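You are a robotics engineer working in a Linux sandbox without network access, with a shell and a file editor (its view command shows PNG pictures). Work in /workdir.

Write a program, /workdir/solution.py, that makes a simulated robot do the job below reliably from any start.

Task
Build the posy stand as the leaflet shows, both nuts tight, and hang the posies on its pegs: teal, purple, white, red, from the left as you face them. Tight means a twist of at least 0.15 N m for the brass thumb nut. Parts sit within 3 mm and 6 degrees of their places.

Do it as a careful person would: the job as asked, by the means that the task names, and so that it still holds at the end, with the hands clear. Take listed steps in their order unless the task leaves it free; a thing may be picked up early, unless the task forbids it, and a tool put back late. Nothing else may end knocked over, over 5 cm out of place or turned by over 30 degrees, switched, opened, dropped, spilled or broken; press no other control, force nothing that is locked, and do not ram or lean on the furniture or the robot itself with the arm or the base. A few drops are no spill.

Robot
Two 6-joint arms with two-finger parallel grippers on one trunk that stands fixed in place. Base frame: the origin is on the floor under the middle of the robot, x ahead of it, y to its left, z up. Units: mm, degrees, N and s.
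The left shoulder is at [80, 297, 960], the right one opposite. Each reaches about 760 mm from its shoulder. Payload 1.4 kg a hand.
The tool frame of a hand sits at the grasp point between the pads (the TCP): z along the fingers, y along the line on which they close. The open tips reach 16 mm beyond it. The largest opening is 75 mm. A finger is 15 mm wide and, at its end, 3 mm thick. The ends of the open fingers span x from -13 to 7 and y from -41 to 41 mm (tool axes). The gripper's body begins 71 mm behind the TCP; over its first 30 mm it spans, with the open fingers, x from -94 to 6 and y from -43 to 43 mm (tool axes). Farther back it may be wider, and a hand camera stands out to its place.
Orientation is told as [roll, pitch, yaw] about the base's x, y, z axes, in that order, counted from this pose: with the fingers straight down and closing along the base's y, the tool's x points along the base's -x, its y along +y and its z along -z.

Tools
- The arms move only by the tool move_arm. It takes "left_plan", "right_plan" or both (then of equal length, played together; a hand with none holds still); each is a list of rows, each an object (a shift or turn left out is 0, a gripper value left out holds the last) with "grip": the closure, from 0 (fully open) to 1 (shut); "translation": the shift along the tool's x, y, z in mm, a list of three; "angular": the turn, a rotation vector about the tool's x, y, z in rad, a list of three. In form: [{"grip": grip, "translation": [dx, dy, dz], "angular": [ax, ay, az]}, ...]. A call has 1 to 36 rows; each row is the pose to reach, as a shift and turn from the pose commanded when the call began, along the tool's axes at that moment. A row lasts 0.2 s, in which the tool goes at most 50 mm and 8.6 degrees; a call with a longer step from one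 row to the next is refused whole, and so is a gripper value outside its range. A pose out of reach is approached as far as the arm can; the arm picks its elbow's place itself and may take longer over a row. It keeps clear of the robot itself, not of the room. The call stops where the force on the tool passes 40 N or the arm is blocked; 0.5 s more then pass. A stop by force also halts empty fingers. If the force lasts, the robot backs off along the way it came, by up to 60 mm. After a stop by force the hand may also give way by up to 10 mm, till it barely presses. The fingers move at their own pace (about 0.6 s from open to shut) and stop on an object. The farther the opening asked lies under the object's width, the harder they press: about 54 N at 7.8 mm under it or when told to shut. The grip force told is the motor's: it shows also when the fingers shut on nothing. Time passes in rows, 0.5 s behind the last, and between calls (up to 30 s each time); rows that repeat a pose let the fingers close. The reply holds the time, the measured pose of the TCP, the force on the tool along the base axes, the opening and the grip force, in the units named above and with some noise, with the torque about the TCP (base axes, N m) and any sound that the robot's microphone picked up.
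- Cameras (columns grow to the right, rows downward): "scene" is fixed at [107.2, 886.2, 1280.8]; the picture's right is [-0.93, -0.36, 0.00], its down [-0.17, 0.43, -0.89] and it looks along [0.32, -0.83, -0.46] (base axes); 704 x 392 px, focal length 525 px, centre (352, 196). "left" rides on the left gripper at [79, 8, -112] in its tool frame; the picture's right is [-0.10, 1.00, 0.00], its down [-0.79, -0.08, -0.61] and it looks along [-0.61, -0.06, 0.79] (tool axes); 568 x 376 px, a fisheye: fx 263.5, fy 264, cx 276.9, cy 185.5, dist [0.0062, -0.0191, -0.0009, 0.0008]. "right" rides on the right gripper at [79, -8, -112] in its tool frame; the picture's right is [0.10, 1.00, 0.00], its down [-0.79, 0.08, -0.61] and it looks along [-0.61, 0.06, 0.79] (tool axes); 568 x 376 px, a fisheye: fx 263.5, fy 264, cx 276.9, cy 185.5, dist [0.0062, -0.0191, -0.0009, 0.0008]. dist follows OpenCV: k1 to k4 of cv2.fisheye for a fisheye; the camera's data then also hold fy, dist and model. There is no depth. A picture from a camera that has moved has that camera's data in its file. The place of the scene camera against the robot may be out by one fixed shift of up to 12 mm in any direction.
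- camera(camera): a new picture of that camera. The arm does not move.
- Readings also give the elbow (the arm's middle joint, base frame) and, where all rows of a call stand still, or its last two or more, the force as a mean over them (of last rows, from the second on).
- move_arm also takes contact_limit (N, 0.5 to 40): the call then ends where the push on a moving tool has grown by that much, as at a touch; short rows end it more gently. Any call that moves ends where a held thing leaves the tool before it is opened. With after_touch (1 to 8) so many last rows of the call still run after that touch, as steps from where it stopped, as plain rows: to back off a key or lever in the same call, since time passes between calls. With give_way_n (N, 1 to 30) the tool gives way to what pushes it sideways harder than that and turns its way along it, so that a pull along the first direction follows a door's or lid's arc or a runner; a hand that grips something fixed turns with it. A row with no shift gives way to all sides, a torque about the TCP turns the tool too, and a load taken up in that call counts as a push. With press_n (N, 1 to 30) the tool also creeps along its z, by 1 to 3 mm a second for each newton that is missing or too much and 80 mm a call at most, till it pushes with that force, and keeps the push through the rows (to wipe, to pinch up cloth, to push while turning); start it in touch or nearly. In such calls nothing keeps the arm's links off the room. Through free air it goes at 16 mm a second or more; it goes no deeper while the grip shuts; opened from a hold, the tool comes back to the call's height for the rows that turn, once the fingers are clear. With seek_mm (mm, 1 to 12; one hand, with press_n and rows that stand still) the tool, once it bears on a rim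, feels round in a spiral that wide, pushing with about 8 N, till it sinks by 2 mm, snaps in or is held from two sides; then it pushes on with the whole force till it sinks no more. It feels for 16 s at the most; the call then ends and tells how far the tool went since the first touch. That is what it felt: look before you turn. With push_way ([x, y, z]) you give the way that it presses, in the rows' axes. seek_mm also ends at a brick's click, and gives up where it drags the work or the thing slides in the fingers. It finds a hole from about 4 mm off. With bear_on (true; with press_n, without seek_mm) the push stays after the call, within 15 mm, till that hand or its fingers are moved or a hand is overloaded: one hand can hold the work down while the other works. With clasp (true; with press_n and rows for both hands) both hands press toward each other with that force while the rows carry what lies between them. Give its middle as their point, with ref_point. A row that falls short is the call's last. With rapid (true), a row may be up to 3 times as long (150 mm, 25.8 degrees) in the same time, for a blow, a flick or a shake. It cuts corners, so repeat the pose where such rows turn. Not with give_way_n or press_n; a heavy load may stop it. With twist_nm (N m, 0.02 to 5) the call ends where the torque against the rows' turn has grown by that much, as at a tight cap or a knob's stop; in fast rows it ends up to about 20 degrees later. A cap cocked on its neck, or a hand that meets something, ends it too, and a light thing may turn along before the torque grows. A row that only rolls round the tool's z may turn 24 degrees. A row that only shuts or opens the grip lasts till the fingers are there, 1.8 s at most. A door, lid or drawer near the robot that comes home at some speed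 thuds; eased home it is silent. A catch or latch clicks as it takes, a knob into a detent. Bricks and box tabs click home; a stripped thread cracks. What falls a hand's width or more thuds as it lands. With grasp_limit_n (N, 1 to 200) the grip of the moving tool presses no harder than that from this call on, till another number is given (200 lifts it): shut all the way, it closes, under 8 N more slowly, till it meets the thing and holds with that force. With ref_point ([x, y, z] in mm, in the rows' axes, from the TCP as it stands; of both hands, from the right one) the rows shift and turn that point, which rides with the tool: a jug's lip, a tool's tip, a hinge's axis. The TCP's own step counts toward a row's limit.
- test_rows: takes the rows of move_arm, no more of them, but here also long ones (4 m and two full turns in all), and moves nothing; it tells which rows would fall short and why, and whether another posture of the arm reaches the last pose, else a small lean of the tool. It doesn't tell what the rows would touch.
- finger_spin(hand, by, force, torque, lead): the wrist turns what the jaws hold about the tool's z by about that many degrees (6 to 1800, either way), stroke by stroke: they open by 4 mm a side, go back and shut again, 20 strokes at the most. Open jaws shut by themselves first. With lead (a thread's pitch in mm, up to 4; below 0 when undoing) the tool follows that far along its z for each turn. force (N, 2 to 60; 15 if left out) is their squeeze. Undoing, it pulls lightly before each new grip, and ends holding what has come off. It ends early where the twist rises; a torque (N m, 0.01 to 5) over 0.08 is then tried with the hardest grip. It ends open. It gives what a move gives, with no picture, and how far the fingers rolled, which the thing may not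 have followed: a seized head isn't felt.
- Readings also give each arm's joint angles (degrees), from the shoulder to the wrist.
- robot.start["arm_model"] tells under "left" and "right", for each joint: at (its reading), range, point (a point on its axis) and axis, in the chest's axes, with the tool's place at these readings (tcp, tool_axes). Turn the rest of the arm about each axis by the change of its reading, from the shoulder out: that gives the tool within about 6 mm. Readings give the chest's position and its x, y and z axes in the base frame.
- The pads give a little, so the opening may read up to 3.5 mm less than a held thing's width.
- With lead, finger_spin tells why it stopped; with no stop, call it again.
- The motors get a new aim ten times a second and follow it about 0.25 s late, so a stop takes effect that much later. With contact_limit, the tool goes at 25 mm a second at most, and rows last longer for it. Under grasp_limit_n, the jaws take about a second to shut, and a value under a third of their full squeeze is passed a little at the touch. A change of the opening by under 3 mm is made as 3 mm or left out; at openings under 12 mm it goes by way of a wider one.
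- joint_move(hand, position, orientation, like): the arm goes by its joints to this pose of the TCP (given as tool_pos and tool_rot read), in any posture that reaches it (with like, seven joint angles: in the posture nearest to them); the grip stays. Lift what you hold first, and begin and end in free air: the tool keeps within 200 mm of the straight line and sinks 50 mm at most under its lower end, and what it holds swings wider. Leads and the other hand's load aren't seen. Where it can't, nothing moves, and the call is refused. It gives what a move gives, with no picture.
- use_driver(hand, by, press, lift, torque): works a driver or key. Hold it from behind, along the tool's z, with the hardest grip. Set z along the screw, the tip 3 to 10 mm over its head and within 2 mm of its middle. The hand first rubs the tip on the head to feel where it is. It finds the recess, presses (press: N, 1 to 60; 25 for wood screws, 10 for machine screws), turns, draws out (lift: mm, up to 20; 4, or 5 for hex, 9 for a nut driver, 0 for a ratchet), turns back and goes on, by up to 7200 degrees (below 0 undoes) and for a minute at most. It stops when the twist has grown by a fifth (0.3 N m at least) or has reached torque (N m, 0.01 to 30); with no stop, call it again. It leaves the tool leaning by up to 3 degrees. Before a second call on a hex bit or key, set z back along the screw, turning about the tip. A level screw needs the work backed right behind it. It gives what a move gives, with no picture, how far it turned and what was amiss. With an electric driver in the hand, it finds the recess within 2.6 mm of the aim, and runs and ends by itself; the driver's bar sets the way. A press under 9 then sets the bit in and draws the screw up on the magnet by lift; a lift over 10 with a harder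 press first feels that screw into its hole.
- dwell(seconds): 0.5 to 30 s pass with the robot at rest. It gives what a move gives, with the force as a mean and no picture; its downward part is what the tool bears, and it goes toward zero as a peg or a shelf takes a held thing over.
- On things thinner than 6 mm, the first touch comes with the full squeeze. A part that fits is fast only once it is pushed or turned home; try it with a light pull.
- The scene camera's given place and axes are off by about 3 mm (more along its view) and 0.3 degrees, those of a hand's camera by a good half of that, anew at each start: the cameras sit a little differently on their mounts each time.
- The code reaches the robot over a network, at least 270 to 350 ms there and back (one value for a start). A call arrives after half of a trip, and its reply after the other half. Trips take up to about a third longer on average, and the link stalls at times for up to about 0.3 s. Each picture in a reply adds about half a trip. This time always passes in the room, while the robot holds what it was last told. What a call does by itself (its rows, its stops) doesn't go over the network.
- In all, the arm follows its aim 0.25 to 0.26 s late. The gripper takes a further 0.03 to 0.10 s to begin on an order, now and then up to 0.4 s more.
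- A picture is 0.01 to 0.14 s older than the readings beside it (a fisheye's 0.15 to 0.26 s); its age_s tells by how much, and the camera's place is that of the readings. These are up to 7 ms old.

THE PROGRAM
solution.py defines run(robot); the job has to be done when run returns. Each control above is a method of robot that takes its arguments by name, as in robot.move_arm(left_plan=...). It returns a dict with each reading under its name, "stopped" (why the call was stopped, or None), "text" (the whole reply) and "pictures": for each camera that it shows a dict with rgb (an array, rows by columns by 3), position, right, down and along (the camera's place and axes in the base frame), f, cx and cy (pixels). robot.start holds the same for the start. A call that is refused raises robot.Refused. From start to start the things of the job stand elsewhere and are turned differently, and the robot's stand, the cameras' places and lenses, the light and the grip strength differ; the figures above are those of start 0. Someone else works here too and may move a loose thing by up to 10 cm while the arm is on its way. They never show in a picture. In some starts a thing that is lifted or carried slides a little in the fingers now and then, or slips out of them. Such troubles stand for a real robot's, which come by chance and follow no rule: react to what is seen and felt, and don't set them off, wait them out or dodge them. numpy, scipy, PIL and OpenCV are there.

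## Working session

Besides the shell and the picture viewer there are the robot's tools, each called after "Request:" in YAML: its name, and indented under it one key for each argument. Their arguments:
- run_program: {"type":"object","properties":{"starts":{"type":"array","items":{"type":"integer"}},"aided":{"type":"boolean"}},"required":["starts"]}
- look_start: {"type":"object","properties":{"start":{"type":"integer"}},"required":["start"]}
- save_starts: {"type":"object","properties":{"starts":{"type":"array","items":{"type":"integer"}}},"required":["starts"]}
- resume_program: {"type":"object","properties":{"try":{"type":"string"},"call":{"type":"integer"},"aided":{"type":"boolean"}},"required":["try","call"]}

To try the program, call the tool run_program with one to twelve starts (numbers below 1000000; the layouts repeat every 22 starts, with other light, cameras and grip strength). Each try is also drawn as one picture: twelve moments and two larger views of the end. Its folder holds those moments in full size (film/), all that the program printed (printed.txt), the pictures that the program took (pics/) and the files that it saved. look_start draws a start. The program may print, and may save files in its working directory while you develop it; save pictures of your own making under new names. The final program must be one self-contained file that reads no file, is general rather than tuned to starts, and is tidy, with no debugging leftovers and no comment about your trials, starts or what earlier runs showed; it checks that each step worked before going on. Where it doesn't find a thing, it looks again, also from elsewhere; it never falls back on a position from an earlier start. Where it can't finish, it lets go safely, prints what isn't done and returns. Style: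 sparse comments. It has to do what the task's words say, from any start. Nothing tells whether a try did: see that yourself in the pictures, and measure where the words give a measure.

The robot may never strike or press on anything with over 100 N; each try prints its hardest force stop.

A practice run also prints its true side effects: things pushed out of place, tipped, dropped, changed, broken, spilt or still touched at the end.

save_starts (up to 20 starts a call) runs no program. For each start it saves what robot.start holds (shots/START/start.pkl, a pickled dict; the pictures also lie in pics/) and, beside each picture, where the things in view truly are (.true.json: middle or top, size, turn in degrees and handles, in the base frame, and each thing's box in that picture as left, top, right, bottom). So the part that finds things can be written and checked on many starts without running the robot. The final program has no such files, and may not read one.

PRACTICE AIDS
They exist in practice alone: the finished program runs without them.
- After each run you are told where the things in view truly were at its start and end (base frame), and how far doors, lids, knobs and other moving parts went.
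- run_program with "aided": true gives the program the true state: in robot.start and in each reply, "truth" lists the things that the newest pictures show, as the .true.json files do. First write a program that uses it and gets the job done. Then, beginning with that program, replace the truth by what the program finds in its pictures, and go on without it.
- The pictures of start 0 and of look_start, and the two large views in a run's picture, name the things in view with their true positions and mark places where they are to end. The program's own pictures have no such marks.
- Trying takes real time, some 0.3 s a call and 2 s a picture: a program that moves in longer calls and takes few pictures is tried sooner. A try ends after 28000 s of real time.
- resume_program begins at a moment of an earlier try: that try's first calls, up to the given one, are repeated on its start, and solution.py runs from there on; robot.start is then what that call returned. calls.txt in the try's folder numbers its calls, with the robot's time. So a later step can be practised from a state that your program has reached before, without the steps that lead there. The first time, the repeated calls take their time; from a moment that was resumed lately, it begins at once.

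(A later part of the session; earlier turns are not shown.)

Request:
run_program:
  starts: [276,277,278,279,280,281,282,283,284,285,288,291]
  aided: true

```text
start 276: the program ran to its end; ended at 2297 s after 759 calls; force stops 0; side effects: none; picture: runs/052_start276/film.png
truly, at the start (base frame, mm): stand base middle [470.0, 95.0, 753.0], turned -99.0 degrees; square post middle [528.0, 312.0, 751.0], turned -93.0 degrees; square post middle [517.0, 411.0, 751.0], turned -71.0 degrees; peg rail middle [317.0, 127.0, 751.0], turned -82.0 degrees; teal posy middle [479.0, -207.0, 751.0], turned -105.0 degrees; purple posy middle [242.0, -205.0, 751.0], turned -74.0 degrees; white posy middle [299.0, -81.0, 751.0], turned -93.0 degrees; red posy middle [458.0, -115.0, 751.0], turned -92.0 degrees; brass thumb nut middle [236.0, 8.0, 747.0], turned -171.0 degrees; brass thumb nut middle [191.0, 56.0, 747.0], turned 111.0 degrees
truly, at the end (base frame, mm): stand base middle [426.0, 93.0, 753.0], turned -87.0 degrees; square post middle [419.0, 227.0, 860.0], turned -90.0 degrees; square post middle [433.0, -42.0, 860.0], turned -89.0 degrees; peg rail middle [410.0, 93.0, 952.0], turned -87.0 degrees; teal posy middle [396.0, 182.0, 894.0], turned -88.0 degrees; purple posy middle [398.0, 122.0, 894.0], turned -86.0 degrees; white posy middle [406.0, 62.0, 893.0], turned -88.0 degrees; red posy middle [403.0, 2.0, 894.0], turned -88.0 degrees; brass thumb nut middle [433.0, -42.0, 970.0], turned 110.0 degrees; brass thumb nut middle [419.0, 227.0, 970.0], turned -74.0 degrees; red berry cluster middle [472.0, 567.0, 766.0], turned 169.0 degrees; cream rose middle [472.0, 643.0, 766.0], turned 132.0 degrees; teal succulent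 middle [550.0, 567.0, 765.0], turned -117.0 degrees; drilled board middle [550.0, 605.0, 749.0], turned -90.0 degrees
[599 1817]    teal known [ 354. -153.  754.] yaw -56 tilt 1 | true ([374.0, -184.0, 751.0], -146.0, 90)
[602 1823]    teal sure [ 355. -153.  750.] yaw -57 tilt 1 | true ([374.0, -184.0, 751.0], -146.0, 90)
[680 2061]    white known [273. -62. 758.] yaw -50 tilt 3 | true ([295.0, -91.0, 751.0], -141.0, 90)
[683 2068]    white sure [274. -61. 752.] yaw -51 tilt 1 | true ([295.0, -91.0, 751.0], -141.0, 90)
[728 2200]    red known [ 353. -120.  757.] yaw -43 tilt 1 | true ([380.0, -144.0, 751.0], -133.0, 90)
[731 2207]    red sure [ 354. -121.  752.] yaw -43 tilt 1 | true ([380.0, -144.0, 751.0], -133.0, 90)
[758 2289] DONE
[759 2297] END cpu 154

start 277: the program ran to its end; ended at 2348 s after 789 calls; force stops 0; side effects: none; picture: runs/052_start277/film.png
truly, at the start (base frame, mm): stand base middle [578.0, 161.0, 753.0], turned -108.0 degrees; square post middle [563.0, 356.0, 751.0], turned -90.0 degrees; square post middle [533.0, 423.0, 751.0], turned -83.0 degrees; peg rail middle [386.0, 203.0, 751.0], turned -94.0 degrees; teal posy middle [511.0, -165.0, 751.0], turned -103.0 degrees; purple posy middle [304.0, -146.0, 751.0], turned -84.0 degrees; white posy middle [294.0, -32.0, 751.0], turned -105.0 degrees; red posy middle [526.0, -73.0, 751.0], turned -93.0 degrees; brass thumb nut middle [312.0, 308.0, 747.0], turned 10.0 degrees; brass thumb nut middle [266.0, 97.0, 747.0], turned 161.0 degrees
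truly, at the end (base frame, mm): stand base middle [453.0, 129.0, 753.0], turned -85.0 degrees; square post middle [441.0, 263.0, 860.0], turned -87.0 degrees; square post middle [465.0, -6.0, 860.0], turned -87.0 degrees; peg rail middle [435.0, 127.0, 952.0], turned -85.0 degrees; teal posy middle [417.0, 216.0, 894.0], turned -84.0 degrees; purple posy middle [436.0, 157.0, 891.0], turned -85.0 degrees; white posy middle [428.0, 96.0, 894.0], turned -85.0 degrees; red posy middle [433.0, 36.0, 894.0], turned -85.0 degrees; brass thumb nut middle [441.0, 263.0, 970.0], turned 46.0 degrees; brass thumb nut middle [465.0, -6.0, 970.0], turned 176.0 degrees; red berry cluster middle [522.0, 617.0, 766.0], turned 169.0 degrees
[169 488] SETBACK in confirm : the rail isn't where it was
Setback: the rail isn't where it was
[190 555]    rail known [393. 457. 752.] yaw -17 tilt 1 | true ([387.0, 441.0, 751.0], -18.0, 0)
[193 564]    rail sure [393. 456. 752.] yaw -17 tilt 1 | true ([387.0, 441.0, 751.0], -18.0, 0)
[618 1817]    teal known [360.  19. 755.] yaw 160 tilt 1 | true ([319.0, 37.0, 751.0], 73.0, 90)
[622 1833]    teal sure [361.  22. 751.] yaw 162 tilt 1 | true ([319.0, 37.0, 751.0], 73.0, 90)
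[693 2044]    white known [308. -46. 757.] yaw -31 tilt 2 | true ([342.0, -65.0, 751.0], -122.0, 90)
[696 2051]    white sure [308. -46. 752.] yaw -31 tilt 0 | true ([342.0, -65.0, 751.0], -122.0, 90)
[741 2199]    red known [312. -43. 749.] yaw -30 tilt 1 | true ([345.0, -61.0, 751.0], -120.0, 90)
[745 2215]    red sure [311. -42. 750.] yaw -30 tilt 1 | true ([345.0, -61.0, 751.0], -120.0, 90)
[788 2342] DONE
[789 2348] END cpu 170

start 278: the program ran to its end; ended at 1153 s after 375 calls; force stops 0; side effects: none; picture: runs/052_start278/film.png
truly, at the start (base frame, mm): stand base middle [544.0, 55.0, 753.0], turned 104.0 degrees; square post middle [511.0, 256.0, 751.0], turned -88.0 degrees; square post middle [552.0, 358.0, 751.0], turned -76.0 degrees; peg rail middle [381.0, 26.0, 751.0], turned -76.0 degrees; teal posy middle [496.0, -247.0, 751.0], turned -80.0 degrees; purple posy middle [241.0, -280.0, 751.0], turned -92.0 degrees; white posy middle [282.0, -190.0, 751.0], turned -87.0 degrees; red posy middle [454.0, -170.0, 751.0], turned -90.0 degrees; brass thumb nut middle [205.0, 136.0, 747.0], turned -51.0 degrees; brass thumb nut middle [208.0, -66.0, 747.0], turned -57.0 degrees
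truly, at the end (base frame, mm): stand base middle [445.0, 83.0, 753.0], turned -88.0 degrees; square post middle [440.0, 218.0, 860.0], turned 1.0 degrees; square post middle [451.0, -52.0, 860.0], turned 3.0 degrees; peg rail middle [429.0, 83.0, 952.0], turned -88.0 degrees; teal posy middle [496.0, -247.0, 751.0], turned -80.0 degrees; purple posy middle [241.0, -280.0, 751.0], turned -92.0 degrees; white posy middle [282.0, -190.0, 751.0], turned -87.0 degrees; red posy middle [454.0, -170.0, 751.0], turned -90.0 degrees; brass thumb nut middle [205.0, 136.0, 747.0], turned -51.0 degrees; brass thumb nut middle [208.0, -66.0, 747.0], turned -57.0 degrees; red berry cluster middle [472.0, 517.0, 766.0], turned 169.0 degrees; teal succulent middle [550.0, 517.0, 765.0], turned -117.0 degrees; drilled board middle [550.0, 555.0, 749.0], turned -90.0 degrees
[77 239] SETBACK in confirm : the post isn't where it was
Setback: the post isn't where it was
[90 277]    post known [441. 302. 753.] yaw 2 tilt 2 | true ([451.0, 306.0, 751.0], -88.0, 90)
[96 293]    post known [441. 302. 753.] yaw 2 tilt 2 | true ([451.0, 306.0, 751.0], -88.0, 90)
[114 340]    post known [440. 301. 752.] yaw 2 tilt 1 | true ([451.0, 306.0, 751.0], -88.0, 90)
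[117 347]    post sure [440. 301. 751.] yaw 2 tilt 1 | true ([451.0, 306.0, 751.0], -88.0, 90)
[306 916] SETBACK in pick : the left arm fell short
Setback: the left arm fell short
[320 962] SETBACK in pick : the left arm fell short
Setback: the left arm fell short
[338 1020] SETBACK in pick : the left arm fell short
Setback: the left arm fell short
[356 1086] SETBACK in pick : the left arm fell short
Setback: the left arm fell short
[373 1139] SETBACK in pick : the left arm fell short
[373 1139] FAILED dev limit ["the teal isn't on the stand", "the purple isn't on the stand", "the white isn't on the stand", "the red isn't on the stand", "the nut isn't on the stand", "the nut isn't on the stand", "a nut isn't tight", "a nut isn't tight"]
[375 1153] END cpu 142

start 279: the program ran to its end; ended at 2675 s after 839 calls; force stops 0; side effects: none; picture: runs/052_start279/film.png
truly, at the start (base frame, mm): stand base middle [554.0, 114.0, 753.0], turned 97.0 degrees; square post middle [519.0, 317.0, 751.0], turned -91.0 degrees; square post middle [594.0, 374.0, 751.0], turned -85.0 degrees; peg rail middle [434.0, 121.0, 751.0], turned -87.0 degrees; teal posy middle [524.0, -215.0, 751.0], turned -77.0 degrees; purple posy middle [302.0, -210.0, 751.0], turned -104.0 degrees; white posy middle [328.0, -111.0, 751.0], turned -105.0 degrees; red posy middle [552.0, -121.0, 751.0], turned -92.0 degrees; brass thumb nut middle [302.0, 39.0, 747.0], turned -51.0 degrees; brass thumb nut middle [226.0, -88.0, 747.0], turned 7.0 degrees
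truly, at the end (base frame, mm): stand base middle [419.0, 96.0, 753.0], turned -73.0 degrees; square post middle [379.0, 225.0, 860.0], turned 105.0 degrees; square post middle [459.0, -33.0, 860.0], turned 105.0 degrees; peg rail middle [403.0, 91.0, 952.0], turned -72.0 degrees; teal posy middle [366.0, 173.0, 894.0], turned -48.0 degrees; purple posy middle [385.0, 116.0, 894.0], turned -57.0 degrees; white posy middle [406.0, 60.0, 893.0], turned -71.0 degrees; red posy middle [430.0, 5.0, 891.0], turned -71.0 degrees; brass thumb nut middle [379.0, 225.0, 970.0], turned -42.0 degrees; brass thumb nut middle [459.0, -33.0, 970.0], turned 86.0 degrees; red berry cluster middle [522.0, 567.0, 766.0], turned 169.0 degrees; cream rose middle [522.0, 643.0, 766.0], turned 132.0 degrees; teal succulent middle [600.0, 567.0, 765.0], turned -117.0 degrees
[116 335] SETBACK in pick : the post slipped out
Setback: the post slipped out
[125 368]    post known [437. 368. 752.] yaw -11 tilt 5 | true ([448.0, 376.0, 751.0], -100.0, 90)
[128 376]    post sure [437. 367. 752.] yaw -11 tilt 2 | true ([448.0, 376.0, 751.0], -100.0, 90)
[626 1963]    teal known [266. 172. 755.] yaw 87 tilt 2 | true ([279.0, 220.0, 751.0], -1.0, 90)
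[629 1970]    teal sure [267. 172. 752.] yaw 87 tilt 2 | true ([279.0, 220.0, 751.0], -1.0, 90)
[673 2094]    purple known [ 301. -209.  766.] yaw -11 tilt 8 | true ([363.0, -205.0, 751.0], -101.0, 90)
[676 2100]    purple sure [ 301. -208.  750.] yaw -12 tilt 1 | true ([363.0, -205.0, 751.0], -101.0, 90)
[701 2196]    purple known [260. 134. 754.] yaw 80 tilt 4 | true ([277.0, 180.0, 751.0], -8.0, 90)
[705 2216]    purple sure [260. 132. 753.] yaw 81 tilt 1 | true ([277.0, 180.0, 751.0], -8.0, 90)
[752 2370]    white known [273. 111. 751.] yaw -86 tilt 1 | true ([288.0, 76.0, 751.0], -174.0, 90)
[755 2379]    white sure [272. 111. 751.] yaw -86 tilt 1 | true ([288.0, 76.0, 751.0], -174.0, 90)
[806 2565]    red known [266. 171. 751.] yaw 87 tilt 4 | true ([278.0, 219.0, 751.0], -1.0, 90)
[809 2573]    red sure [266. 171. 754.] yaw 87 tilt 1 | true ([278.0, 219.0, 751.0], -1.0, 90)
[837 2662] DONE
[839 2674] END cpu 196

start 280: the program ran to its end; ended at 2427 s after 805 calls; force stops 0; side effects: none; picture: runs/052_start280/film.png
truly, at the start (base frame, mm): stand base middle [605.0, 49.0, 753.0], turned -86.0 degrees; square post middle [533.0, 255.0, 751.0], turned -90.0 degrees; square post middle [597.0, 346.0, 751.0], turned -80.0 degrees; peg rail middle [417.0, 49.0, 751.0], turned -97.0 degrees; teal posy middle [552.0, -255.0, 751.0], turned -107.0 degrees; purple posy middle [359.0, -269.0, 751.0], turned -76.0 degrees; white posy middle [356.0, -164.0, 751.0], turned -81.0 degrees; red posy middle [514.0, -167.0, 751.0], turned -90.0 degrees; brass thumb nut middle [329.0, 39.0, 747.0], turned -133.0 degrees; brass thumb nut middle [334.0, -10.0, 747.0], turned 83.0 degrees
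truly, at the end (base frame, mm): stand base middle [467.0, 68.0, 753.0], turned -91.0 degrees; square post middle [464.0, -67.0, 860.0], turned -4.0 degrees; square post middle [471.0, 203.0, 860.0], turned -94.0 degrees; peg rail middle [451.0, 70.0, 952.0], turned -91.0 degrees; teal posy middle [448.0, 160.0, 893.0], turned -90.0 degrees; purple posy middle [440.0, 100.0, 894.0], turned -91.0 degrees; white posy middle [440.0, 40.0, 894.0], turned -93.0 degrees; red posy middle [441.0, -20.0, 893.0], turned -90.0 degrees; brass thumb nut middle [471.0, 203.0, 970.0], turned -165.0 degrees; brass thumb nut middle [464.0, -67.0, 970.0], turned 23.0 degrees; red berry cluster middle [572.0, 517.0, 766.0], turned 169.0 degrees; cream rose middle [572.0, 593.0, 766.0], turned 132.0 degrees
[58 173] SETBACK in plant_post : the post slipped out
Setback: the post slipped out
[68 196]    post known [402. 291. 751.] yaw -38 tilt 1 | true ([405.0, 296.0, 751.0], -58.0, 90)
[77 222]    post known [401. 291. 752.] yaw -38 tilt 1 | true ([405.0, 296.0, 751.0], -58.0, 90)
[80 228]    post sure [402. 291. 752.] yaw -38 tilt 0 | true ([405.0, 296.0, 751.0], -58.0, 90)
[132 369] SETBACK in plant_post : the post slipped out
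Setback: the post slipped out
[144 406]    post known [433. 280. 752.] yaw 24 tilt 2 | true ([436.0, 291.0, 751.0], -65.0, 90)
[147 414]    post sure [433. 279. 751.] yaw 24 tilt 1 | true ([436.0, 291.0, 751.0], -65.0, 90)
[232 668] SETBACK in insert : out of the left arm's reach
Setback: out of the left arm's reach
[668 2032]    teal known [318.  -8. 748.] yaw 87 tilt 3 | true ([324.0, 41.0, 751.0], -3.0, 90)
[671 2038]    teal sure [318.  -8. 751.] yaw 86 tilt 1 | true ([324.0, 41.0, 751.0], -3.0, 90)
[771 2332]    red known [ 327. -193.  753.] yaw -5 tilt 1 | true ([380.0, -186.0, 751.0], -94.0, 90)
[774 2338]    red sure [ 328. -192.  751.] yaw -5 tilt 1 | true ([380.0, -186.0, 751.0], -94.0, 90)
[804 2421] DONE
[805 2427] END cpu 169

start 281: the program ran to its end; ended at 3168 s after 947 calls; force stops 0; side effects: none; picture: runs/052_start281/film.png
truly, at the start (base frame, mm): stand base middle [667.0, 61.0, 753.0], turned 86.0 degrees; square post middle [578.0, 270.0, 751.0], turned -86.0 degrees; square post middle [620.0, 362.0, 751.0], turned -98.0 degrees; peg rail middle [540.0, 32.0, 751.0], turned -94.0 degrees; teal posy middle [546.0, -245.0, 751.0], turned -86.0 degrees; purple posy middle [360.0, -237.0, 751.0], turned -87.0 degrees; white posy middle [336.0, -115.0, 751.0], turned -83.0 degrees; red posy middle [564.0, -168.0, 751.0], turned -87.0 degrees; brass thumb nut middle [404.0, 175.0, 747.0], turned -145.0 degrees; brass thumb nut middle [363.0, 31.0, 747.0], turned 77.0 degrees; red berry cluster middle [572.0, 517.0, 766.0], turned 169.0 degrees
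truly, at the end (base frame, mm): stand base middle [451.0, 102.0, 753.0], turned -71.0 degrees; square post middle [408.0, 230.0, 860.0], turned 107.0 degrees; square post middle [494.0, -25.0, 860.0], turned 110.0 degrees; peg rail middle [666.0, 98.0, 751.0], turned -104.0 degrees; teal posy middle [546.0, -245.0, 751.0], turned -86.0 degrees; purple posy middle [360.0, -237.0, 751.0], turned -87.0 degrees; white posy middle [336.0, -115.0, 751.0], turned -83.0 degrees; red posy middle [564.0, -168.0, 751.0], turned -87.0 degrees; brass thumb nut middle [534.0, 154.0, 747.0], turned -18.0 degrees; brass thumb nut middle [363.0, 31.0, 747.0], turned 76.0 degrees; red berry cluster middle [572.0, 517.0, 766.0], turned 169.0 degrees
 sure [675.  82. 751.] yaw -106 tilt 1 | true ([665.0, 99.0, 751.0], -104.0, 0)
[782 2578]    rail known [676.  82. 751.] yaw -105 tilt 1 | true ([665.0, 99.0, 751.0], -104.0, 0)
[786 2592]    rail sure [676.  81. 751.] yaw -106 tilt 1 | true ([665.0, 99.0, 751.0], -104.0, 0)
[800 2643]    rail known [677.  82. 751.] yaw -106 tilt 1 | true ([665.0, 99.0, 751.0], -104.0, 0)
[804 2659]    rail sure [677.  81. 751.] yaw -106 tilt 1 | true ([665.0, 99.0, 751.0], -104.0, 0)
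[811 2690] SETBACK in free_up : can't get at the rail
Setback: can't get at the rail
[818 2717]    rail known [679.  82. 750.] yaw -105 tilt 1 | true ([666.0, 99.0, 751.0], -104.0, 0)
[821 2726]    rail sure [677.  82. 751.] yaw -106 tilt 0 | true ([666.0, 99.0, 751.0], -104.0, 0)
[832 2763]    rail known [676.  81. 751.] yaw -106 tilt 0 | true ([666.0, 99.0, 751.0], -104.0, 0)
[835 2771]    rail sure [676.  81. 751.] yaw -106 tilt 0 | true ([666.0, 99.0, 751.0], -104.0, 0)
[846 2810]    rail known [677.  82. 751.] yaw -106 tilt 0 | true ([666.0, 99.0, 751.0], -104.0, 0)
[849 2817]    rail sure [677.  82. 752.] yaw -106 tilt 0 | true ([666.0, 99.0, 751.0], -104.0, 0)
[860 2854]    rail known [676.  81. 752.] yaw -106 tilt 0 | true ([666.0, 99.0, 751.0], -104.0, 0)
[869 2882]    rail sure [676.  82. 751.] yaw -106 tilt 0 | true ([666.0, 99.0, 751.0], -104.0, 0)
[880 2919]    rail known [678.  81. 751.] yaw -106 tilt 0 | true ([666.0, 98.0, 751.0], -104.0, 0)
[886 2938]    rail sure [677.  81. 751.] yaw -106 tilt 0 | true ([666.0, 98.0, 751.0], -104.0, 0)
[897 2982]    rail known [680.  84. 749.] yaw 75 tilt 166 | true ([666.0, 98.0, 751.0], -104.0, 0)
[904 3005]    rail sure [677.  81. 751.] yaw -106 tilt 0 | true ([666.0, 98.0, 751.0], -104.0, 0)
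[914 3041]    rail known [677.  81. 752.] yaw -106 tilt 0 | true ([666.0, 98.0, 751.0], -104.0, 0)
[917 3047]    rail sure [677.  81. 752.] yaw -106 tilt 0 | true ([666.0, 98.0, 751.0], -104.0, 0)
[934 3112]    rail known [678.  81. 751.] yaw -106 tilt 1 | true ([666.0, 98.0, 751.0], -104.0, 0)
[938 3129]    rail sure [678.  81. 751.] yaw -106 tilt 1 | true ([666.0, 98.0, 751.0], -104.0, 0)
[945 3158] SETBACK in free_up : can't get at the rail
[945 3158] FAILED dev limit ["the rail isn't on the stand", "the teal isn't on the stand", "the purple isn't on the stand", "the white isn't on the stand", "the red isn't on the stand", "the nut isn't on the stand", "the nut isn't on the stand", "a nut isn't tight", "a nut isn't tight"]
[947 3168] END cpu 715

start 282: the program ran to its end; ended at 2413 s after 797 calls; force stops 0; side effects: none; picture: runs/052_start282/film.png
truly, at the start (base frame, mm): stand base middle [579.0, 115.0, 753.0], turned -111.0 degrees; square post middle [581.0, 317.0, 751.0], turned -90.0 degrees; square post middle [526.0, 370.0, 751.0], turned -94.0 degrees; peg rail middle [398.0, 78.0, 751.0], turned -100.0 degrees; teal posy middle [562.0, -209.0, 751.0], turned -73.0 degrees; purple posy middle [325.0, -199.0, 751.0], turned -104.0 degrees; white posy middle [334.0, -120.0, 751.0], turned -90.0 degrees; red posy middle [538.0, -107.0, 751.0], turned -81.0 degrees; brass thumb nut middle [257.0, 176.0, 747.0], turned -73.0 degrees; brass thumb nut middle [258.0, -19.0, 747.0], turned 124.0 degrees
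truly, at the end (base frame, mm): stand base middle [440.0, 91.0, 753.0], turned -85.0 degrees; square post middle [428.0, 226.0, 860.0], turned -88.0 degrees; square post middle [452.0, -43.0, 860.0], turned -87.0 degrees; peg rail middle [423.0, 90.0, 952.0], turned -85.0 degrees; teal posy middle [405.0, 179.0, 894.0], turned -68.0 degrees; purple posy middle [410.0, 119.0, 894.0], turned -85.0 degrees; white posy middle [416.0, 60.0, 894.0], turned -86.0 degrees; red posy middle [422.0, 0.0, 894.0], turned -85.0 degrees; brass thumb nut middle [428.0, 225.0, 970.0], turned -40.0 degrees; brass thumb nut middle [452.0, -43.0, 970.0], turned -26.0 degrees
[89 255] SETBACK in pick : the post slipped out
Setback: the post slipped out
[99 289]    post known [569. 320. 752.] yaw -1 tilt 1 | true ([579.0, 312.0, 751.0], -92.0, 90)
[102 296]    post sure [569. 320. 751.] yaw -1 tilt 1 | true ([579.0, 312.0, 751.0], -92.0, 90)
[220 618] SETBACK in confirm : the nut isn't where it was
Setback: the nut isn't where it was
[229 655]    nut known [345. -80. 742.] yaw -0 tilt 7 | true ([340.0, -74.0, 747.0], 124.0, 0)
[233 672]    nut sure [343. -71. 746.] yaw 5 tilt 5 | true ([340.0, -74.0, 747.0], 124.0, 0)
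[242 704] SETBACK in start_nut : the nut slipped out
Setback: the nut slipped out
[255 748]    nut known [323. -49. 738.] yaw -0 tilt 167 | true ([316.0, -54.0, 747.0], -74.0, 0)
[266 797]    nut sure [319. -49. 745.] yaw -10 tilt 3 | true ([316.0, -54.0, 747.0], -74.0, 0)
[632 1907] SETBACK in pick : the teal slipped out
Setback: the teal slipped out
[640 1934]    teal known [ 533. -217.  753.] yaw 19 tilt 0 | true ([569.0, -208.0, 751.0], -73.0, 90)
[643 1941]    teal sure [ 533. -216.  750.] yaw 19 tilt 1 | true ([569.0, -208.0, 751.0], -73.0, 90)
[665 2013]    teal known [290. 154. 749.] yaw 99 tilt 3 | true ([285.0, 191.0, 751.0], 9.0, 90)
[668 2019]    teal sure [290. 154. 751.] yaw 99 tilt 0 | true ([285.0, 191.0, 751.0], 9.0, 90)
[764 2324]    red known [ 324. -146.  751.] yaw -25 tilt 1 | true ([360.0, -168.0, 751.0], -116.0, 90)
[767 2331]    red sure [ 324. -146.  751.] yaw -25 tilt 0 | true ([360.0, -168.0, 751.0], -116.0, 90)
[796 2406] DONE
[797 2413] END cpu 169

start 283: the program ran to its end; ended at 2149 s after 717 calls; force stops 0; side effects: none; picture: runs/052_start283/film.png
truly, at the start (base frame, mm): stand base middle [584.0, 104.0, 753.0], turned -68.0 degrees; square post middle [559.0, 309.0, 751.0], turned -88.0 degrees; square post middle [532.0, 407.0, 751.0], turned -70.0 degrees; peg rail middle [390.0, 84.0, 751.0], turned -97.0 degrees; teal posy middle [617.0, -196.0, 751.0], turned -97.0 degrees; purple posy middle [383.0, -218.0, 751.0], turned -73.0 degrees; white posy middle [315.0, -125.0, 751.0], turned -95.0 degrees; red posy middle [569.0, -116.0, 751.0], turned -91.0 degrees; brass thumb nut middle [280.0, 180.0, 747.0], turned 57.0 degrees; brass thumb nut middle [239.0, -44.0, 747.0], turned 54.0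 degrees; red berry cluster middle [522.0, 567.0, 766.0], turned 169.0 degrees
truly, at the end (base frame, mm): stand base middle [460.0, 64.0, 753.0], turned -92.0 degrees; square post middle [464.0, 198.0, 861.0], turned 176.0 degrees; square post middle [457.0, -71.0, 861.0], turned 176.0 degrees; peg rail middle [444.0, 64.0, 952.0], turned -91.0 degrees; teal posy middle [440.0, 154.0, 893.0], turned -90.0 degrees; purple posy middle [440.0, 94.0, 893.0], turned -89.0 degrees; white posy middle [437.0, 35.0, 893.0], turned -88.0 degrees; red posy middle [434.0, -25.0, 893.0], turned -88.0 degrees; brass thumb nut middle [464.0, 198.0, 970.0], turned -55.0 degrees; brass thumb nut middle [457.0, -71.0, 970.0], turned -69.0 degrees; red berry cluster middle [522.0, 567.0, 766.0], turned 169.0 degrees; teal succulent middle [600.0, 567.0, 765.0], turned -117.0 degrees
[156 438]    red known [264. 259. 738.] yaw 52 tilt 9 | true ([294.0, 290.0, 751.0], -39.0, 90)
[159 446]    red sure [263. 258. 753.] yaw 51 tilt 1 | true ([294.0, 290.0, 751.0], -39.0, 90)
[585 1761]    teal known [321. -10. 747.] yaw 117 tilt 3 | true ([306.0, 26.0, 751.0], 26.0, 90)
[588 1768]    teal sure [321. -11. 752.] yaw 116 tilt 1 | true ([306.0, 26.0, 751.0], 26.0, 90)
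[660 1972]    white known [ 307. -216.  756.] yaw -8 tilt 3 | true ([351.0, -221.0, 751.0], -99.0, 90)
[663 1980]    white sure [ 307. -215.  751.] yaw -8 tilt 2 | true ([351.0, -221.0, 751.0], -99.0, 90)
[715 2139] DONE
[717 2149] END cpu 132

start 284: the program ran to its end; ended at 2145 s after 707 calls; force stops 0; side effects: none; picture: runs/052_start284/film.png
truly, at the start (base frame, mm): stand base middle [558.0, 1.0, 753.0], turned -94.0 degrees; square post middle [536.0, 207.0, 751.0], turned -83.0 degrees; square post middle [441.0, 315.0, 751.0], turned -116.0 degrees; peg rail middle [385.0, -1.0, 751.0], turned -79.0 degrees; teal posy middle [449.0, -300.0, 751.0], turned -81.0 degrees; purple posy middle [238.0, -306.0, 751.0], turned -102.0 degrees; white posy middle [280.0, -215.0, 751.0], turned -86.0 degrees; red posy middle [464.0, -212.0, 751.0], turned -92.0 degrees; brass thumb nut middle [285.0, -20.0, 747.0], turned 148.0 degrees; brass thumb nut middle [246.0, -117.0, 747.0], turned 9.0 degrees; red berry cluster middle [472.0, 467.0, 766.0], turned 169.0 degrees
truly, at the end (base frame, mm): stand base middle [443.0, 69.0, 753.0], turned -90.0 degrees; square post middle [444.0, 204.0, 860.0], turned -93.0 degrees; square post middle [443.0, -66.0, 860.0], turned -92.0 degrees; peg rail middle [426.0, 69.0, 952.0], turned -90.0 degrees; teal posy middle [420.0, 159.0, 893.0], turned -88.0 degrees; purple posy middle [416.0, 99.0, 894.0], turned -91.0 degrees; white posy middle [418.0, 39.0, 893.0], turned -91.0 degrees; red posy middle [417.0, -21.0, 894.0], turned -90.0 degrees; brass thumb nut middle [444.0, 204.0, 970.0], turned 155.0 degrees; brass thumb nut middle [443.0, -66.0, 970.0], turned -66.0 degrees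; red berry cluster middle [472.0, 467.0, 766.0], turned 169.0 degrees; cream rose middle [472.0, 543.0, 766.0], turned 132.0 degrees; teal succulent middle [550.0, 467.0, 765.0], turned -117.0 degrees; cream rose middle [550.0, 543.0, 766.0], turned -154.0 degrees; drilled board middle [550.0, 505.0, 749.0], turned -90.0 degrees
[671 2031]    red known [ 389. -219.  753.] yaw -51 tilt 1 | true ([424.0, -241.0, 751.0], -140.0, 90)
[674 2040]    red sure [ 389. -218.  753.] yaw -51 tilt 0 | true ([424.0, -241.0, 751.0], -140.0, 90)
[706 2138] DONE
[707 2145] END cpu 129

start 285: the program ran to its end; ended at 2307 s after 757 calls; force stops 0; side effects: none; picture: runs/052_start285/film.png
truly, at the start (base frame, mm): stand base middle [591.0, 84.0, 753.0], turned -55.0 degrees; square post middle [588.0, 310.0, 751.0], turned -92.0 degrees; square post middle [460.0, 379.0, 751.0], turned -104.0 degrees; peg rail middle [387.0, 172.0, 751.0], turned -94.0 degrees; teal posy middle [573.0, -204.0, 751.0], turned -101.0 degrees; purple posy middle [369.0, -205.0, 751.0], turned -73.0 degrees; white posy middle [309.0, -53.0, 751.0], turned -71.0 degrees; red posy middle [504.0, -120.0, 751.0], turned -90.0 degrees; brass thumb nut middle [241.0, 195.0, 747.0], turned 68.0 degrees; brass thumb nut middle [277.0, 77.0, 747.0], turned -71.0 degrees; red berry cluster middle [522.0, 567.0, 766.0], turned 169.0 degrees
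truly, at the end (base frame, mm): stand base middle [441.0, 82.0, 753.0], turned -76.0 degrees; square post middle [409.0, 213.0, 860.0], turned -169.0 degrees; square post middle [473.0, -49.0, 860.0], turned -168.0 degrees; peg rail middle [424.0, 78.0, 952.0], turned -76.0 degrees; teal posy middle [392.0, 163.0, 894.0], turned -59.0 degrees; purple posy middle [407.0, 105.0, 894.0], turned -77.0 degrees; white posy middle [428.0, 48.0, 893.0], turned -75.0 degrees; red posy middle [437.0, -12.0, 894.0], turned -75.0 degrees; brass thumb nut middle [409.0, 213.0, 970.0], turned 89.0 degrees; brass thumb nut middle [473.0, -49.0, 970.0], turned -138.0 degrees; red berry cluster middle [522.0, 567.0, 766.0], turned 169.0 degrees; cream rose middle [522.0, 643.0, 766.0], turned 132.0 degrees; teal succulent middle [600.0, 567.0, 765.0], turned -117.0 degrees
[586 1764]    teal known [283. 122. 752.] yaw 97 tilt 2 | true ([274.0, 165.0, 751.0], 8.0, 90)
[589 1773]    teal sure [283. 122. 753.] yaw 97 tilt 1 | true ([274.0, 165.0, 751.0], 8.0, 90)
[645 1970] SETBACK in confirm : the white isn't where it was
Setback: the white isn't where it was
[656 2007]    white sure [257. -13. 750.] yaw 19 tilt 1 | true ([296.0, 4.0, 751.0], -71.0, 90)
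[676 2065]    white known [323. 294. 749.] yaw 40 tilt 2 | true ([348.0, 323.0, 751.0], -50.0, 90)
[679 2074]    white sure [323. 294. 752.] yaw 39 tilt 0 | true ([348.0, 323.0, 751.0], -50.0, 90)
[724 2210]    red known [ 288. -157.  753.] yaw -25 tilt 0 | true ([331.0, -172.0, 751.0], -114.0, 90)
[727 2216]    red sure [ 289. -158.  751.] yaw -25 tilt 1 | true ([331.0, -172.0, 751.0], -114.0, 90)
[756 2301] DONE
[757 2307] END cpu 155

start 288: the program ran to its end; ended at 2468 s after 763 calls; force stops 0; side effects: none; picture: runs/052_start288/film.png
truly, at the start (base frame, mm): stand base middle [617.0, -41.0, 753.0], turned 89.0 degrees; square post middle [566.0, 149.0, 751.0], turned -91.0 degrees; square post middle [620.0, 217.0, 751.0], turned -96.0 degrees; peg rail middle [367.0, -12.0, 751.0], turned -97.0 degrees; teal posy middle [538.0, -347.0, 751.0], turned -93.0 degrees; purple posy middle [302.0, -350.0, 751.0], turned -94.0 degrees; white posy middle [301.0, -245.0, 751.0], turned -111.0 degrees; red posy middle [478.0, -249.0, 751.0], turned -99.0 degrees; brass thumb nut middle [262.0, 7.0, 747.0], turned 135.0 degrees; brass thumb nut middle [284.0, -86.0, 747.0], turned 88.0 degrees
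truly, at the end (base frame, mm): stand base middle [446.0, 85.0, 753.0], turned -79.0 degrees; square post middle [420.0, 218.0, 860.0], turned 99.0 degrees; square post middle [472.0, -47.0, 860.0], turned 99.0 degrees; peg rail middle [429.0, 83.0, 952.0], turned -79.0 degrees; teal posy middle [401.0, 169.0, 894.0], turned -63.0 degrees; purple posy middle [413.0, 110.0, 894.0], turned -79.0 degrees; white posy middle [425.0, 51.0, 894.0], turned -80.0 degrees; red posy middle [437.0, -7.0, 894.0], turned -80.0 degrees; brass thumb nut middle [420.0, 218.0, 970.0], turned -177.0 degrees; brass thumb nut middle [472.0, -47.0, 970.0], turned 21.0 degrees; red berry cluster middle [522.0, 417.0, 766.0], turned 169.0 degrees; cream rose middle [522.0, 493.0, 766.0], turned 132.0 degrees; teal succulent middle [600.0, 417.0, 765.0], turned -117.0 degrees; cream rose middle [600.0, 493.0, 766.0], turned -154.0 degrees; drilled board middle [600.0, 455.0, 749.0], turned -90.0 degrees
[163 542] SETBACK in drag : out of the right arm's reach
Setback: out of the right arm's reach
[610 1988]    teal known [254. 149. 756.] yaw 87 tilt 1 | true ([267.0, 191.0, 751.0], -2.0, 90)
[613 1998]    teal sure [255. 150. 754.] yaw 87 tilt 1 | true ([267.0, 191.0, 751.0], -2.0, 90)
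[706 2289]    red known [ 314. -256.  763.] yaw -5 tilt 5 | true ([369.0, -257.0, 751.0], -95.0, 90)
[709 2298]    red sure [ 313. -255.  754.] yaw -5 tilt 1 | true ([369.0, -257.0, 751.0], -95.0, 90)
[714 2308] SETBACK in confirm : the red isn't where it was
Setback: the red isn't where it was
[719 2327]    red known [ 351. -337.  749.] yaw -6 tilt 2 | true ([408.0, -340.0, 751.0], -95.0, 90)
[730 2361]    red sure [ 351. -340.  747.] yaw -4 tilt 3 | true ([408.0, -340.0, 751.0], -95.0, 90)
[762 2460] DONE
[763 2468] END cpu 190

start 291: the program ran to its end; ended at 2265 s after 750 calls; force stops 0; side effects: none; picture: runs/052_start291/film.png
truly, at the start (base frame, mm): stand base middle [463.0, -5.0, 753.0], turned -85.0 degrees; square post middle [546.0, 209.0, 751.0], turned -92.0 degrees; square post middle [412.0, 290.0, 751.0], turned -85.0 degrees; peg rail middle [319.0, 58.0, 751.0], turned -100.0 degrees; teal posy middle [454.0, -310.0, 751.0], turned -102.0 degrees; purple posy middle [235.0, -329.0, 751.0], turned -82.0 degrees; white posy middle [276.0, -236.0, 751.0], turned -75.0 degrees; red posy middle [454.0, -220.0, 751.0], turned -90.0 degrees; brass thumb nut middle [227.0, 91.0, 747.0], turned -163.0 degrees; brass thumb nut middle [301.0, -138.0, 747.0], turned -38.0 degrees; posy stand leaflet middle [658.0, -71.0, 873.0], turned -88.0 degrees
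truly, at the end (base frame, mm): stand base middle [462.0, -5.0, 753.0], turned -85.0 degrees; square post middle [452.0, 129.0, 861.0], turned -178.0 degrees; square post middle [473.0, -139.0, 861.0], turned -88.0 degrees; peg rail middle [446.0, -6.0, 952.0], turned -85.0 degrees; teal posy middle [433.0, 83.0, 893.0], turned -87.0 degrees; purple posy middle [447.0, 24.0, 891.0], turned -85.0 degrees; white posy middle [441.0, -36.0, 893.0], turned -87.0 degrees; red posy middle [444.0, -96.0, 894.0], turned -86.0 degrees; brass thumb nut middle [452.0, 129.0, 970.0], turned -119.0 degrees; brass thumb nut middle [473.0, -139.0, 970.0], turned -13.0 degrees; red berry cluster middle [472.0, 467.0, 766.0], turned 169.0 degrees; cream rose middle [472.0, 543.0, 766.0], turned 132.0 degrees; teal succulent middle [550.0, 467.0, 765.0], turned -117.0 degrees; cream rose middle [550.0, 543.0, 766.0], turned -154.0 degrees; drilled board middle [550.0, 505.0, 749.0], turned -90.0 degrees
[107 344] SETBACK in pick : the post slipped out
Setback: the post slipped out
[111 356]    post known [549. 272. 732.] yaw 6 tilt 4 | true ([546.0, 218.0, 751.0], -91.0, 90)
[115 370]    post DROPPED [549. 272. 751.] yaw 6 tilt 0 | true ([546.0, 218.0, 751.0], -91.0, 90)
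[118 378]    post known [540. 228. 750.] yaw -0 tilt 1 | true ([546.0, 218.0, 751.0], -91.0, 90)
[121 389]    post sure [539. 228. 752.] yaw -0 tilt 2 | true ([546.0, 218.0, 751.0], -91.0, 90)
[598 1815]    teal known [235. -96. 760.] yaw 90 tilt 4 | true ([230.0, -59.0, 751.0], -2.0, 90)
[603 1835]    teal sure [233. -96. 753.] yaw 89 tilt 1 | true ([230.0, -59.0, 751.0], -2.0, 90)
[672 2035]    white known [ 255. -279.  774.] yaw -3 tilt 12 | true ([292.0, -283.0, 751.0], -97.0, 90)
[675 2041]    white sure [ 254. -275.  755.] yaw -5 tilt 3 | true ([292.0, -283.0, 751.0], -97.0, 90)
[718 2164]    red known [ 270. -220.  760.] yaw 1 tilt 3 | true ([311.0, -223.0, 751.0], -91.0, 90)
[721 2171]    red sure [ 273. -218.  754.] yaw 0 tilt 1 | true ([311.0, -223.0, 751.0], -91.0, 90)
[749 2258] DONE
[750 2265] END cpu 185
```

```bash
cd /workdir/dev && cat lg.sh; ./lg.sh 052_start278 296 375 190 | head -70; head -c 2500 ../runs/052_start281/printed.txt
```

```text
#!/bin/bash
# lg.sh RUN from to [width]
awk -v a=$2 -v b=$3 '{split($1,x,"["); if (x[2]+0>=a && x[2]+0<=b) print}' /workdir/runs/$1/log.txt | cut -c1-${4:-170}
[296 892]   play right 34 [ 271.6 -390.1 1010.     0.1  -10.4  -19.7] lag [-0.06  0.07 -0.19  0.34 -0.23  0.28] F [1.2, 0.5, 0.2] T -0.06 w 0.0
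[297 893]   play left 2 [ 442.5  110.2 1007.6    0.2  -35.6  -88.2] lag [-0.05  0.29 -0.13  0.01 -0.03 -0.15] F [-2.0, -0.2, -0.3] T 0.04 w 45.6
[299 903]   play left 39 [ 214.3  -69.2  806.1    0.1  -39.3 -162.3] lag [ 0.15  0.4  -0.13  0.17 -0.4   0.39] F [-0.3, -0.5, 0.8] T 0.0 w 45.6
[299 903] > confirm left nut
[300 903] look left purple+0.95/0.95 white+0.90/0.90 nut+0.90/0.86 nut+0.94/0.90 0.2s
[301 905]   play left 2 [ 213.4  -69.9  805.3    0.1  -39.3 -162.3] lag [ 0.14  0.4  -0.16  0.2  -0.41  0.38] F [-1.2, -0.2, 0.4] T 0.03 w 45.6
[302 909]   play left 15 [ 213.2  -66.3  787.6   -0.1  -39.7 -155.4] lag [ 0.01  0.11 -0.22  0.07 -0.13  0.1 ] F [0.5, 0.4, 0.2] T 0.02 w 45.6
[304 912]   play left 14 [ 214.   -68.3  774.3    0.6  -39.6 -155.8] lag [0. 0. 0. 0. 0. 0.] F [0.7, -0.2, -0.1] T -0.02 w 45.6
[305 913]   play left 2 [ 214.3  -68.2  774.5    0.5  -39.6 -155.7] lag [-0.04 -0.04  0.12 -0.16 -0.01  0.  ] F [-0.5, -0.2, -0.2] T -0.02 w 45.6
[306 916]   play left 10 [ 213.7  -69.5  803.7    0.1  -39.4 -162.1] lag [-0.1  -0.07 -0.37  0.45  0.11  0.19] F [-0.1, -0.4, -0.7] T 0.01 w 45.6
[306 916] SETBACK in pick : the left arm fell short
[306 916] > review
[306 916] > expect rail post post
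[306 916] > inspect
[307 917]   play left 2 [ 214.1  -70.9  806.2    0.1  -39.4 -162.2] lag [-0.05 -0.11  0.34 -0.26  0.1   0.13] F [0.1, 0.4, -0.6] T 0.01 w 0.0
[309 931]   play left 58 [ 370.7  142.9 1011.8   12.   -70.6    8.6] lag [ 0.12 -0.09 -0.04  0.32  0.11 -0.39] F [0.2, -1.3, 0.3] T 0.0 w 0.0
[310 931] look left rail+0.87/0.75 post+0.82/0.47 post+1.00/1.00 0.2s
[310 931] STEP start_nut nut 1
[310 931] > start_nut nut 1
[310 931] > free_up nut
[310 931] > pick left nut
[311 936]   play left 2 [ 370.6  143.5 1012.    12.2  -70.4    8.4] lag [ 0.02 -0.11  0.18 -0.24  0.21 -0.25] F [-0.1, -0.1, 0.3] T 0.0 w 44.8
[313 949]   play left 57 [ 213.   -67.2  806.4   -0.2  -39.6 -155.4] lag [ 0.13  0.25  0.15 -0.45 -0.32  0.29] F [-0.1, 0.0, 0.2] T 0.0 w 44.8
[313 949] > confirm left nut
[314 949] look left purple+0.96/0.92 white+0.64/0.64 nut+0.91/0.82 0.2s
[315 952]   play left 2 [ 212.3  -67.7  806.    -0.2  -39.7 -155.5] lag [ 0.06  0.08  0.28 -0.46 -0.12  0.13] F [-0.1, -0.3, 1.0] T 0.0 w 34.8
[316 955]   play left 13 [ 211.3  -66.   787.5   -0.2  -39.9 -152.6] lag [ 0.07 -0.03  0.03 -0.33 -0.09 -0.06] F [-0.6, 1.3, -0.3] T 0.03 w 34.8
[318 958]   play left 14 [ 212.6  -68.5  772.8    0.3  -39.9 -153. ] lag [0. 0. 0. 0. 0. 0.] F [-0.4, -0.8, -0.2] T -0.04 w 34.8
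[319 959]   play left 2 [ 212.6  -68.3  772.9    0.2  -39.9 -152.8] lag [-0.02  0.03 -0.02  0.01 -0.01  0.15] F [0.1, 0.1, 0.4] T 0.01 w 44.8
[320 962]   play left 11 [ 212.9  -67.6  804.2   -0.2  -39.9 -155.3] lag [-0.13 -0.16 -0.25  0.32  0.11  0.04] F [-0.2, -0.4, -0.6] T -0.02 w 44.8
[320 962] SETBACK in pick : the left arm fell short
[320 962] > review
[320 962] > expect rail post post
[320 962] > inspect
[321 964]   play left 2 [ 212.3  -67.7  805.4   -0.3  -40.  -155.5] lag [-0.08 -0.19  0.05 -0.21  0.17 -0.23] F [0.0, -0.6, -0.5] T -0.01 w 0.0
[323 975]   play left 44 [ 380.7   19.5 1003.1   29.1  -45.1  -37.9] lag [ 0.02 -0.29  0.09 -0.24  0.09 -0.15] F [1.0, 0.2, 1.0] T 0.01 w 0.0
[324 975] look left base+0.92/0.88 rail+0.93/0.80 post+0.95/0.45 teal+0.82/0.76 white+1.00/1.00 red+0.91/0.87 0.2s
[324 975] > inspect
[325 977]   play left 2 [ 380.4   19.6 1002.8   29.   -45.2  -38. ] lag [ 0.01 -0.27  0.09 -0.25  0.1  -0.16] F [0.8, -0.1, 0.0] T -0.03 w 0.0
[327 987]   play left 40 [374.4 253.9 911.4   8.2 -59.   23.3] lag [ 0.    0.13  0.09 -0.06  0.01 -0.08] F [-1.0, -0.1, 1.0] T 0.01 w 0.0
[328 987] look left base+1.00/1.00 rail+0.94/0.77 post+0.93/0.85 0.2s
[328 987] STEP start_nut nut 1
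[328 987] > start_nut nut 1
[328 987] > free_up nut
[328 987] > pick left nut
[329 992]   play left 2 [375.3 254.  910.9   8.2 -59.2  23.3] lag [-0.08  0.08  0.02  0.25 -0.   -0.26] F [-0.2, 0.0, 0.6] T 0.0 w 44.6
[331 1007]   play left 64 [ 213.7  -68.1  805.6    0.2  -39.5 -162.6] lag [-0.03  0.3  -0.27  0.24 -0.34  0.25] F [-0.8, 0.8, 0.5] T 0.01 w 44.6
[331 1007] > confirm left nut
[332 1007] look left purple+0.90/0.90 white+1.00/1.00 nut+0.89/0.80 nut+0.95/0.92 0.2s
[333 1009]   play left 2 [ 213.9  -68.6  805.     0.3  -39.5 -162.8] lag [-0.03  0.3  -0.27  0.24 -0.34  0.25] F [-0.9, 1.0, 1.0] T -0.02 w 44.6
[334 1013]   play left 12 [ 213.5  -68.7  787.7    0.   -39.8 -160.9] lag [ 0.01 -0.12  0.23 -0.28 -0.11 -0.15] F [0.1, -0.3, -0.9] T -0.01 w 44.6
[336 1016]   play left 14 [ 214.3  -70.4  768.6    0.3  -39.8 -161.1] lag [0. 0. 0. 0. 0. 0.] F [0.4, -1.1, -0.8] T -0.05 w 44.6
[337 1017]   play left 2 [ 214.3  -70.5  768.7    0.4  -39.8 -161.1] lag [-0.    0.08 -0.12  0.16  0.03  0.07] F [-0.6, 0.9, 0.3] T 0.06 w 44.6
[338 1020]   play left 12 [ 214.   -68.8  802.4   -0.   -39.4 -162.2] lag [ 0.01 -0.4   0.04  0.22 -0.06  0.39] F [0.7, -1.2, 0.1] T 0.02 w 44.6
[338 1020] SETBACK in pick : the left arm fell short
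[338 1020] > review
[338 1020] > expect rail post post
[338 1020] > inspect
[339 1022]   play left 2 [ 214.4  -68.5  803.2    0.3  -39.5 -162.5] lag [-0.08 -0.19 -0.13  0.25 -0.02  0.12] F [-0.4, 0.0, -0.4] T -0.01 w 0.0
[341 1032]   play left 41 [363.2   8.3 988.1  30.6 -44.  -56.1] lag [ 0.08 -0.27 -0.08  0.02  0.07  0.  ] F [0.1, -0.3, -0.2] T 0.03 w 0.0
[342 1032] look left base+0.98/0.93 rail+0.92/0.83 post+1.00/1.00 teal+0.96/0.95 purple+0.97/0.96 white+1.00/1.00 red+0.95/0.94 0.3s
[342 1032] > inspect
[343 1034]   play left 2 [362.4   8.1 988.1  30.6 -44.1 -56.3] lag [ 0.08 -0.27 -0.06 -0.    0.07  0.  ] F [-0.4, 0.6, -0.2] T -0.02 w 0.0
[345 1050]   play left 68 [394.7 267.5 924.1   3.7 -61.7  13.4] lag [ 0.3   0.03 -0.04  0.13 -0.63  0.17] F [0.2, -0.7, 1.1] T 0.05 w 0.0
[346 1050] look left base+1.00/1.00 rail+0.94/0.81 post+0.87/0.24 0.3s
[346 1050] STEP start_nut nut 1
[346 1050] > start_nut nut 1
[346 1050] > free_up nut
[346 1050] > pick left nut
[347 1056]   play left 2 [395.3 266.3 923.5   3.  -61.7  13.9] lag [ 0.07 -0.01 -0.02  0.22 -0.09  0.15] F [0.3, 0.6, 0.9] T -0.01 w 45.4
[211 646] SETBACK in pick : the rail slipped out
Setback: the rail slipped out
[220 674]    rail known [313. 132. 751.] yaw -91 tilt 0 | true ([300.0, 134.0, 751.0], -90.0, 0)
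[223 682]    rail sure [313. 132. 751.] yaw -91 tilt 0 | true ([300.0, 134.0, 751.0], -90.0, 0)
[232 710] SETBACK in pick : the rail slipped out
Setback: the rail slipped out
[247 763]    rail known [337. 133. 751.] yaw -92 tilt 89 | true ([341.0, 135.0, 768.0], -91.0, 90)
[256 800]    rail known [337. 133. 750.] yaw 88 tilt 90 | true ([341.0, 135.0, 768.0], -91.0, 90)
[262 816]    rail sure [338. 132. 750.] yaw -92 tilt 89 | true ([341.0, 135.0, 768.0], -91.0, 90)
[281 877]    rail known [661.  90. 751.] yaw -105 tilt 0 | true ([649.0, 105.0, 751.0], -104.0, 0)
[284 884]    rail sure [661.  90. 752.] yaw -105 tilt 0 | true ([649.0, 105.0, 751.0], -104.0, 0)
[294 919]    rail known [661.  90. 751.] yaw -105 tilt 1 | true ([650.0, 105.0, 751.0], -104.0, 0)
[300 937]    rail sure [662.  89. 751.] yaw -105 tilt 0 | true ([650.0, 105.0, 751.0], -104.0, 0)
[310 972]    rail known [662.  89. 751.] yaw -105 tilt 0 | true ([651.0, 104.0, 751.0], -104.0, 0)
[313 978]    rail sure [662.  90. 751.] yaw -105 tilt 0 | true ([651.0, 104.0, 751.0], -104.0, 0)
[329 1032]    rail known [663.  89. 752.] yaw -105 tilt 1 | true ([651.0, 104.0, 751.0], -104.0, 0)
[333 1044]    rail sure [663.  89. 751.] yaw -105 tilt 1 | true ([651.0, 104.0, 751.0], -104.0, 0)
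[343 1079]    rail known [664.  90. 752.] yaw -105 tilt 0 | true ([652.0, 104.0, 751.0], -104.0, 0)
[351 1111]    rail sure [664.  88. 751.] yaw -105 tilt 0 | true ([652.0, 104.0, 751.0], -104.0, 0)
[361 1145]    rail known [664.  88. 751.] yaw -105 tilt 1 | true ([653.0, 104.0, 751.0], -104.0, 0)
[376 1192]    rail known [664.  89. 751.] yaw -105 tilt 0 | true ([653.0, 104.0, 751.0], -104.0, 0)
[379 1198]    rail sure [664.  88. 751.] yaw -105 tilt 1 | true ([653.0, 104.0, 751.0], -104.0, 0)
[390 1236]    rail known [664.  88. 752.] yaw -105 tilt 0 | true ([653.0, 103.0, 751.0], -104.0, 0)
[396 1251]    rail sure [664.  88. 751.] yaw -105 tilt 0 | true ([653.0, 103.0, 751.0], -104.0, 0)
[404 1284] SETBACK in free_up : can't get at the rail
Setback: can't get at the rail
[407 1291]    rail known [664.  86. 752.] yaw -104 tilt 177 | true ([654.0, 103.0, 751.0], -104.0, 0)
[417 1321]    rail sure [665.  86. 751.] yaw -105 tilt 1 | true ([654.0, 103.0, 751.0], -104.0, 0)
[427 1358]    rail known [666.  86. 750.] yaw -106 tilt 1 | true ([654.0, 103.0, 
```

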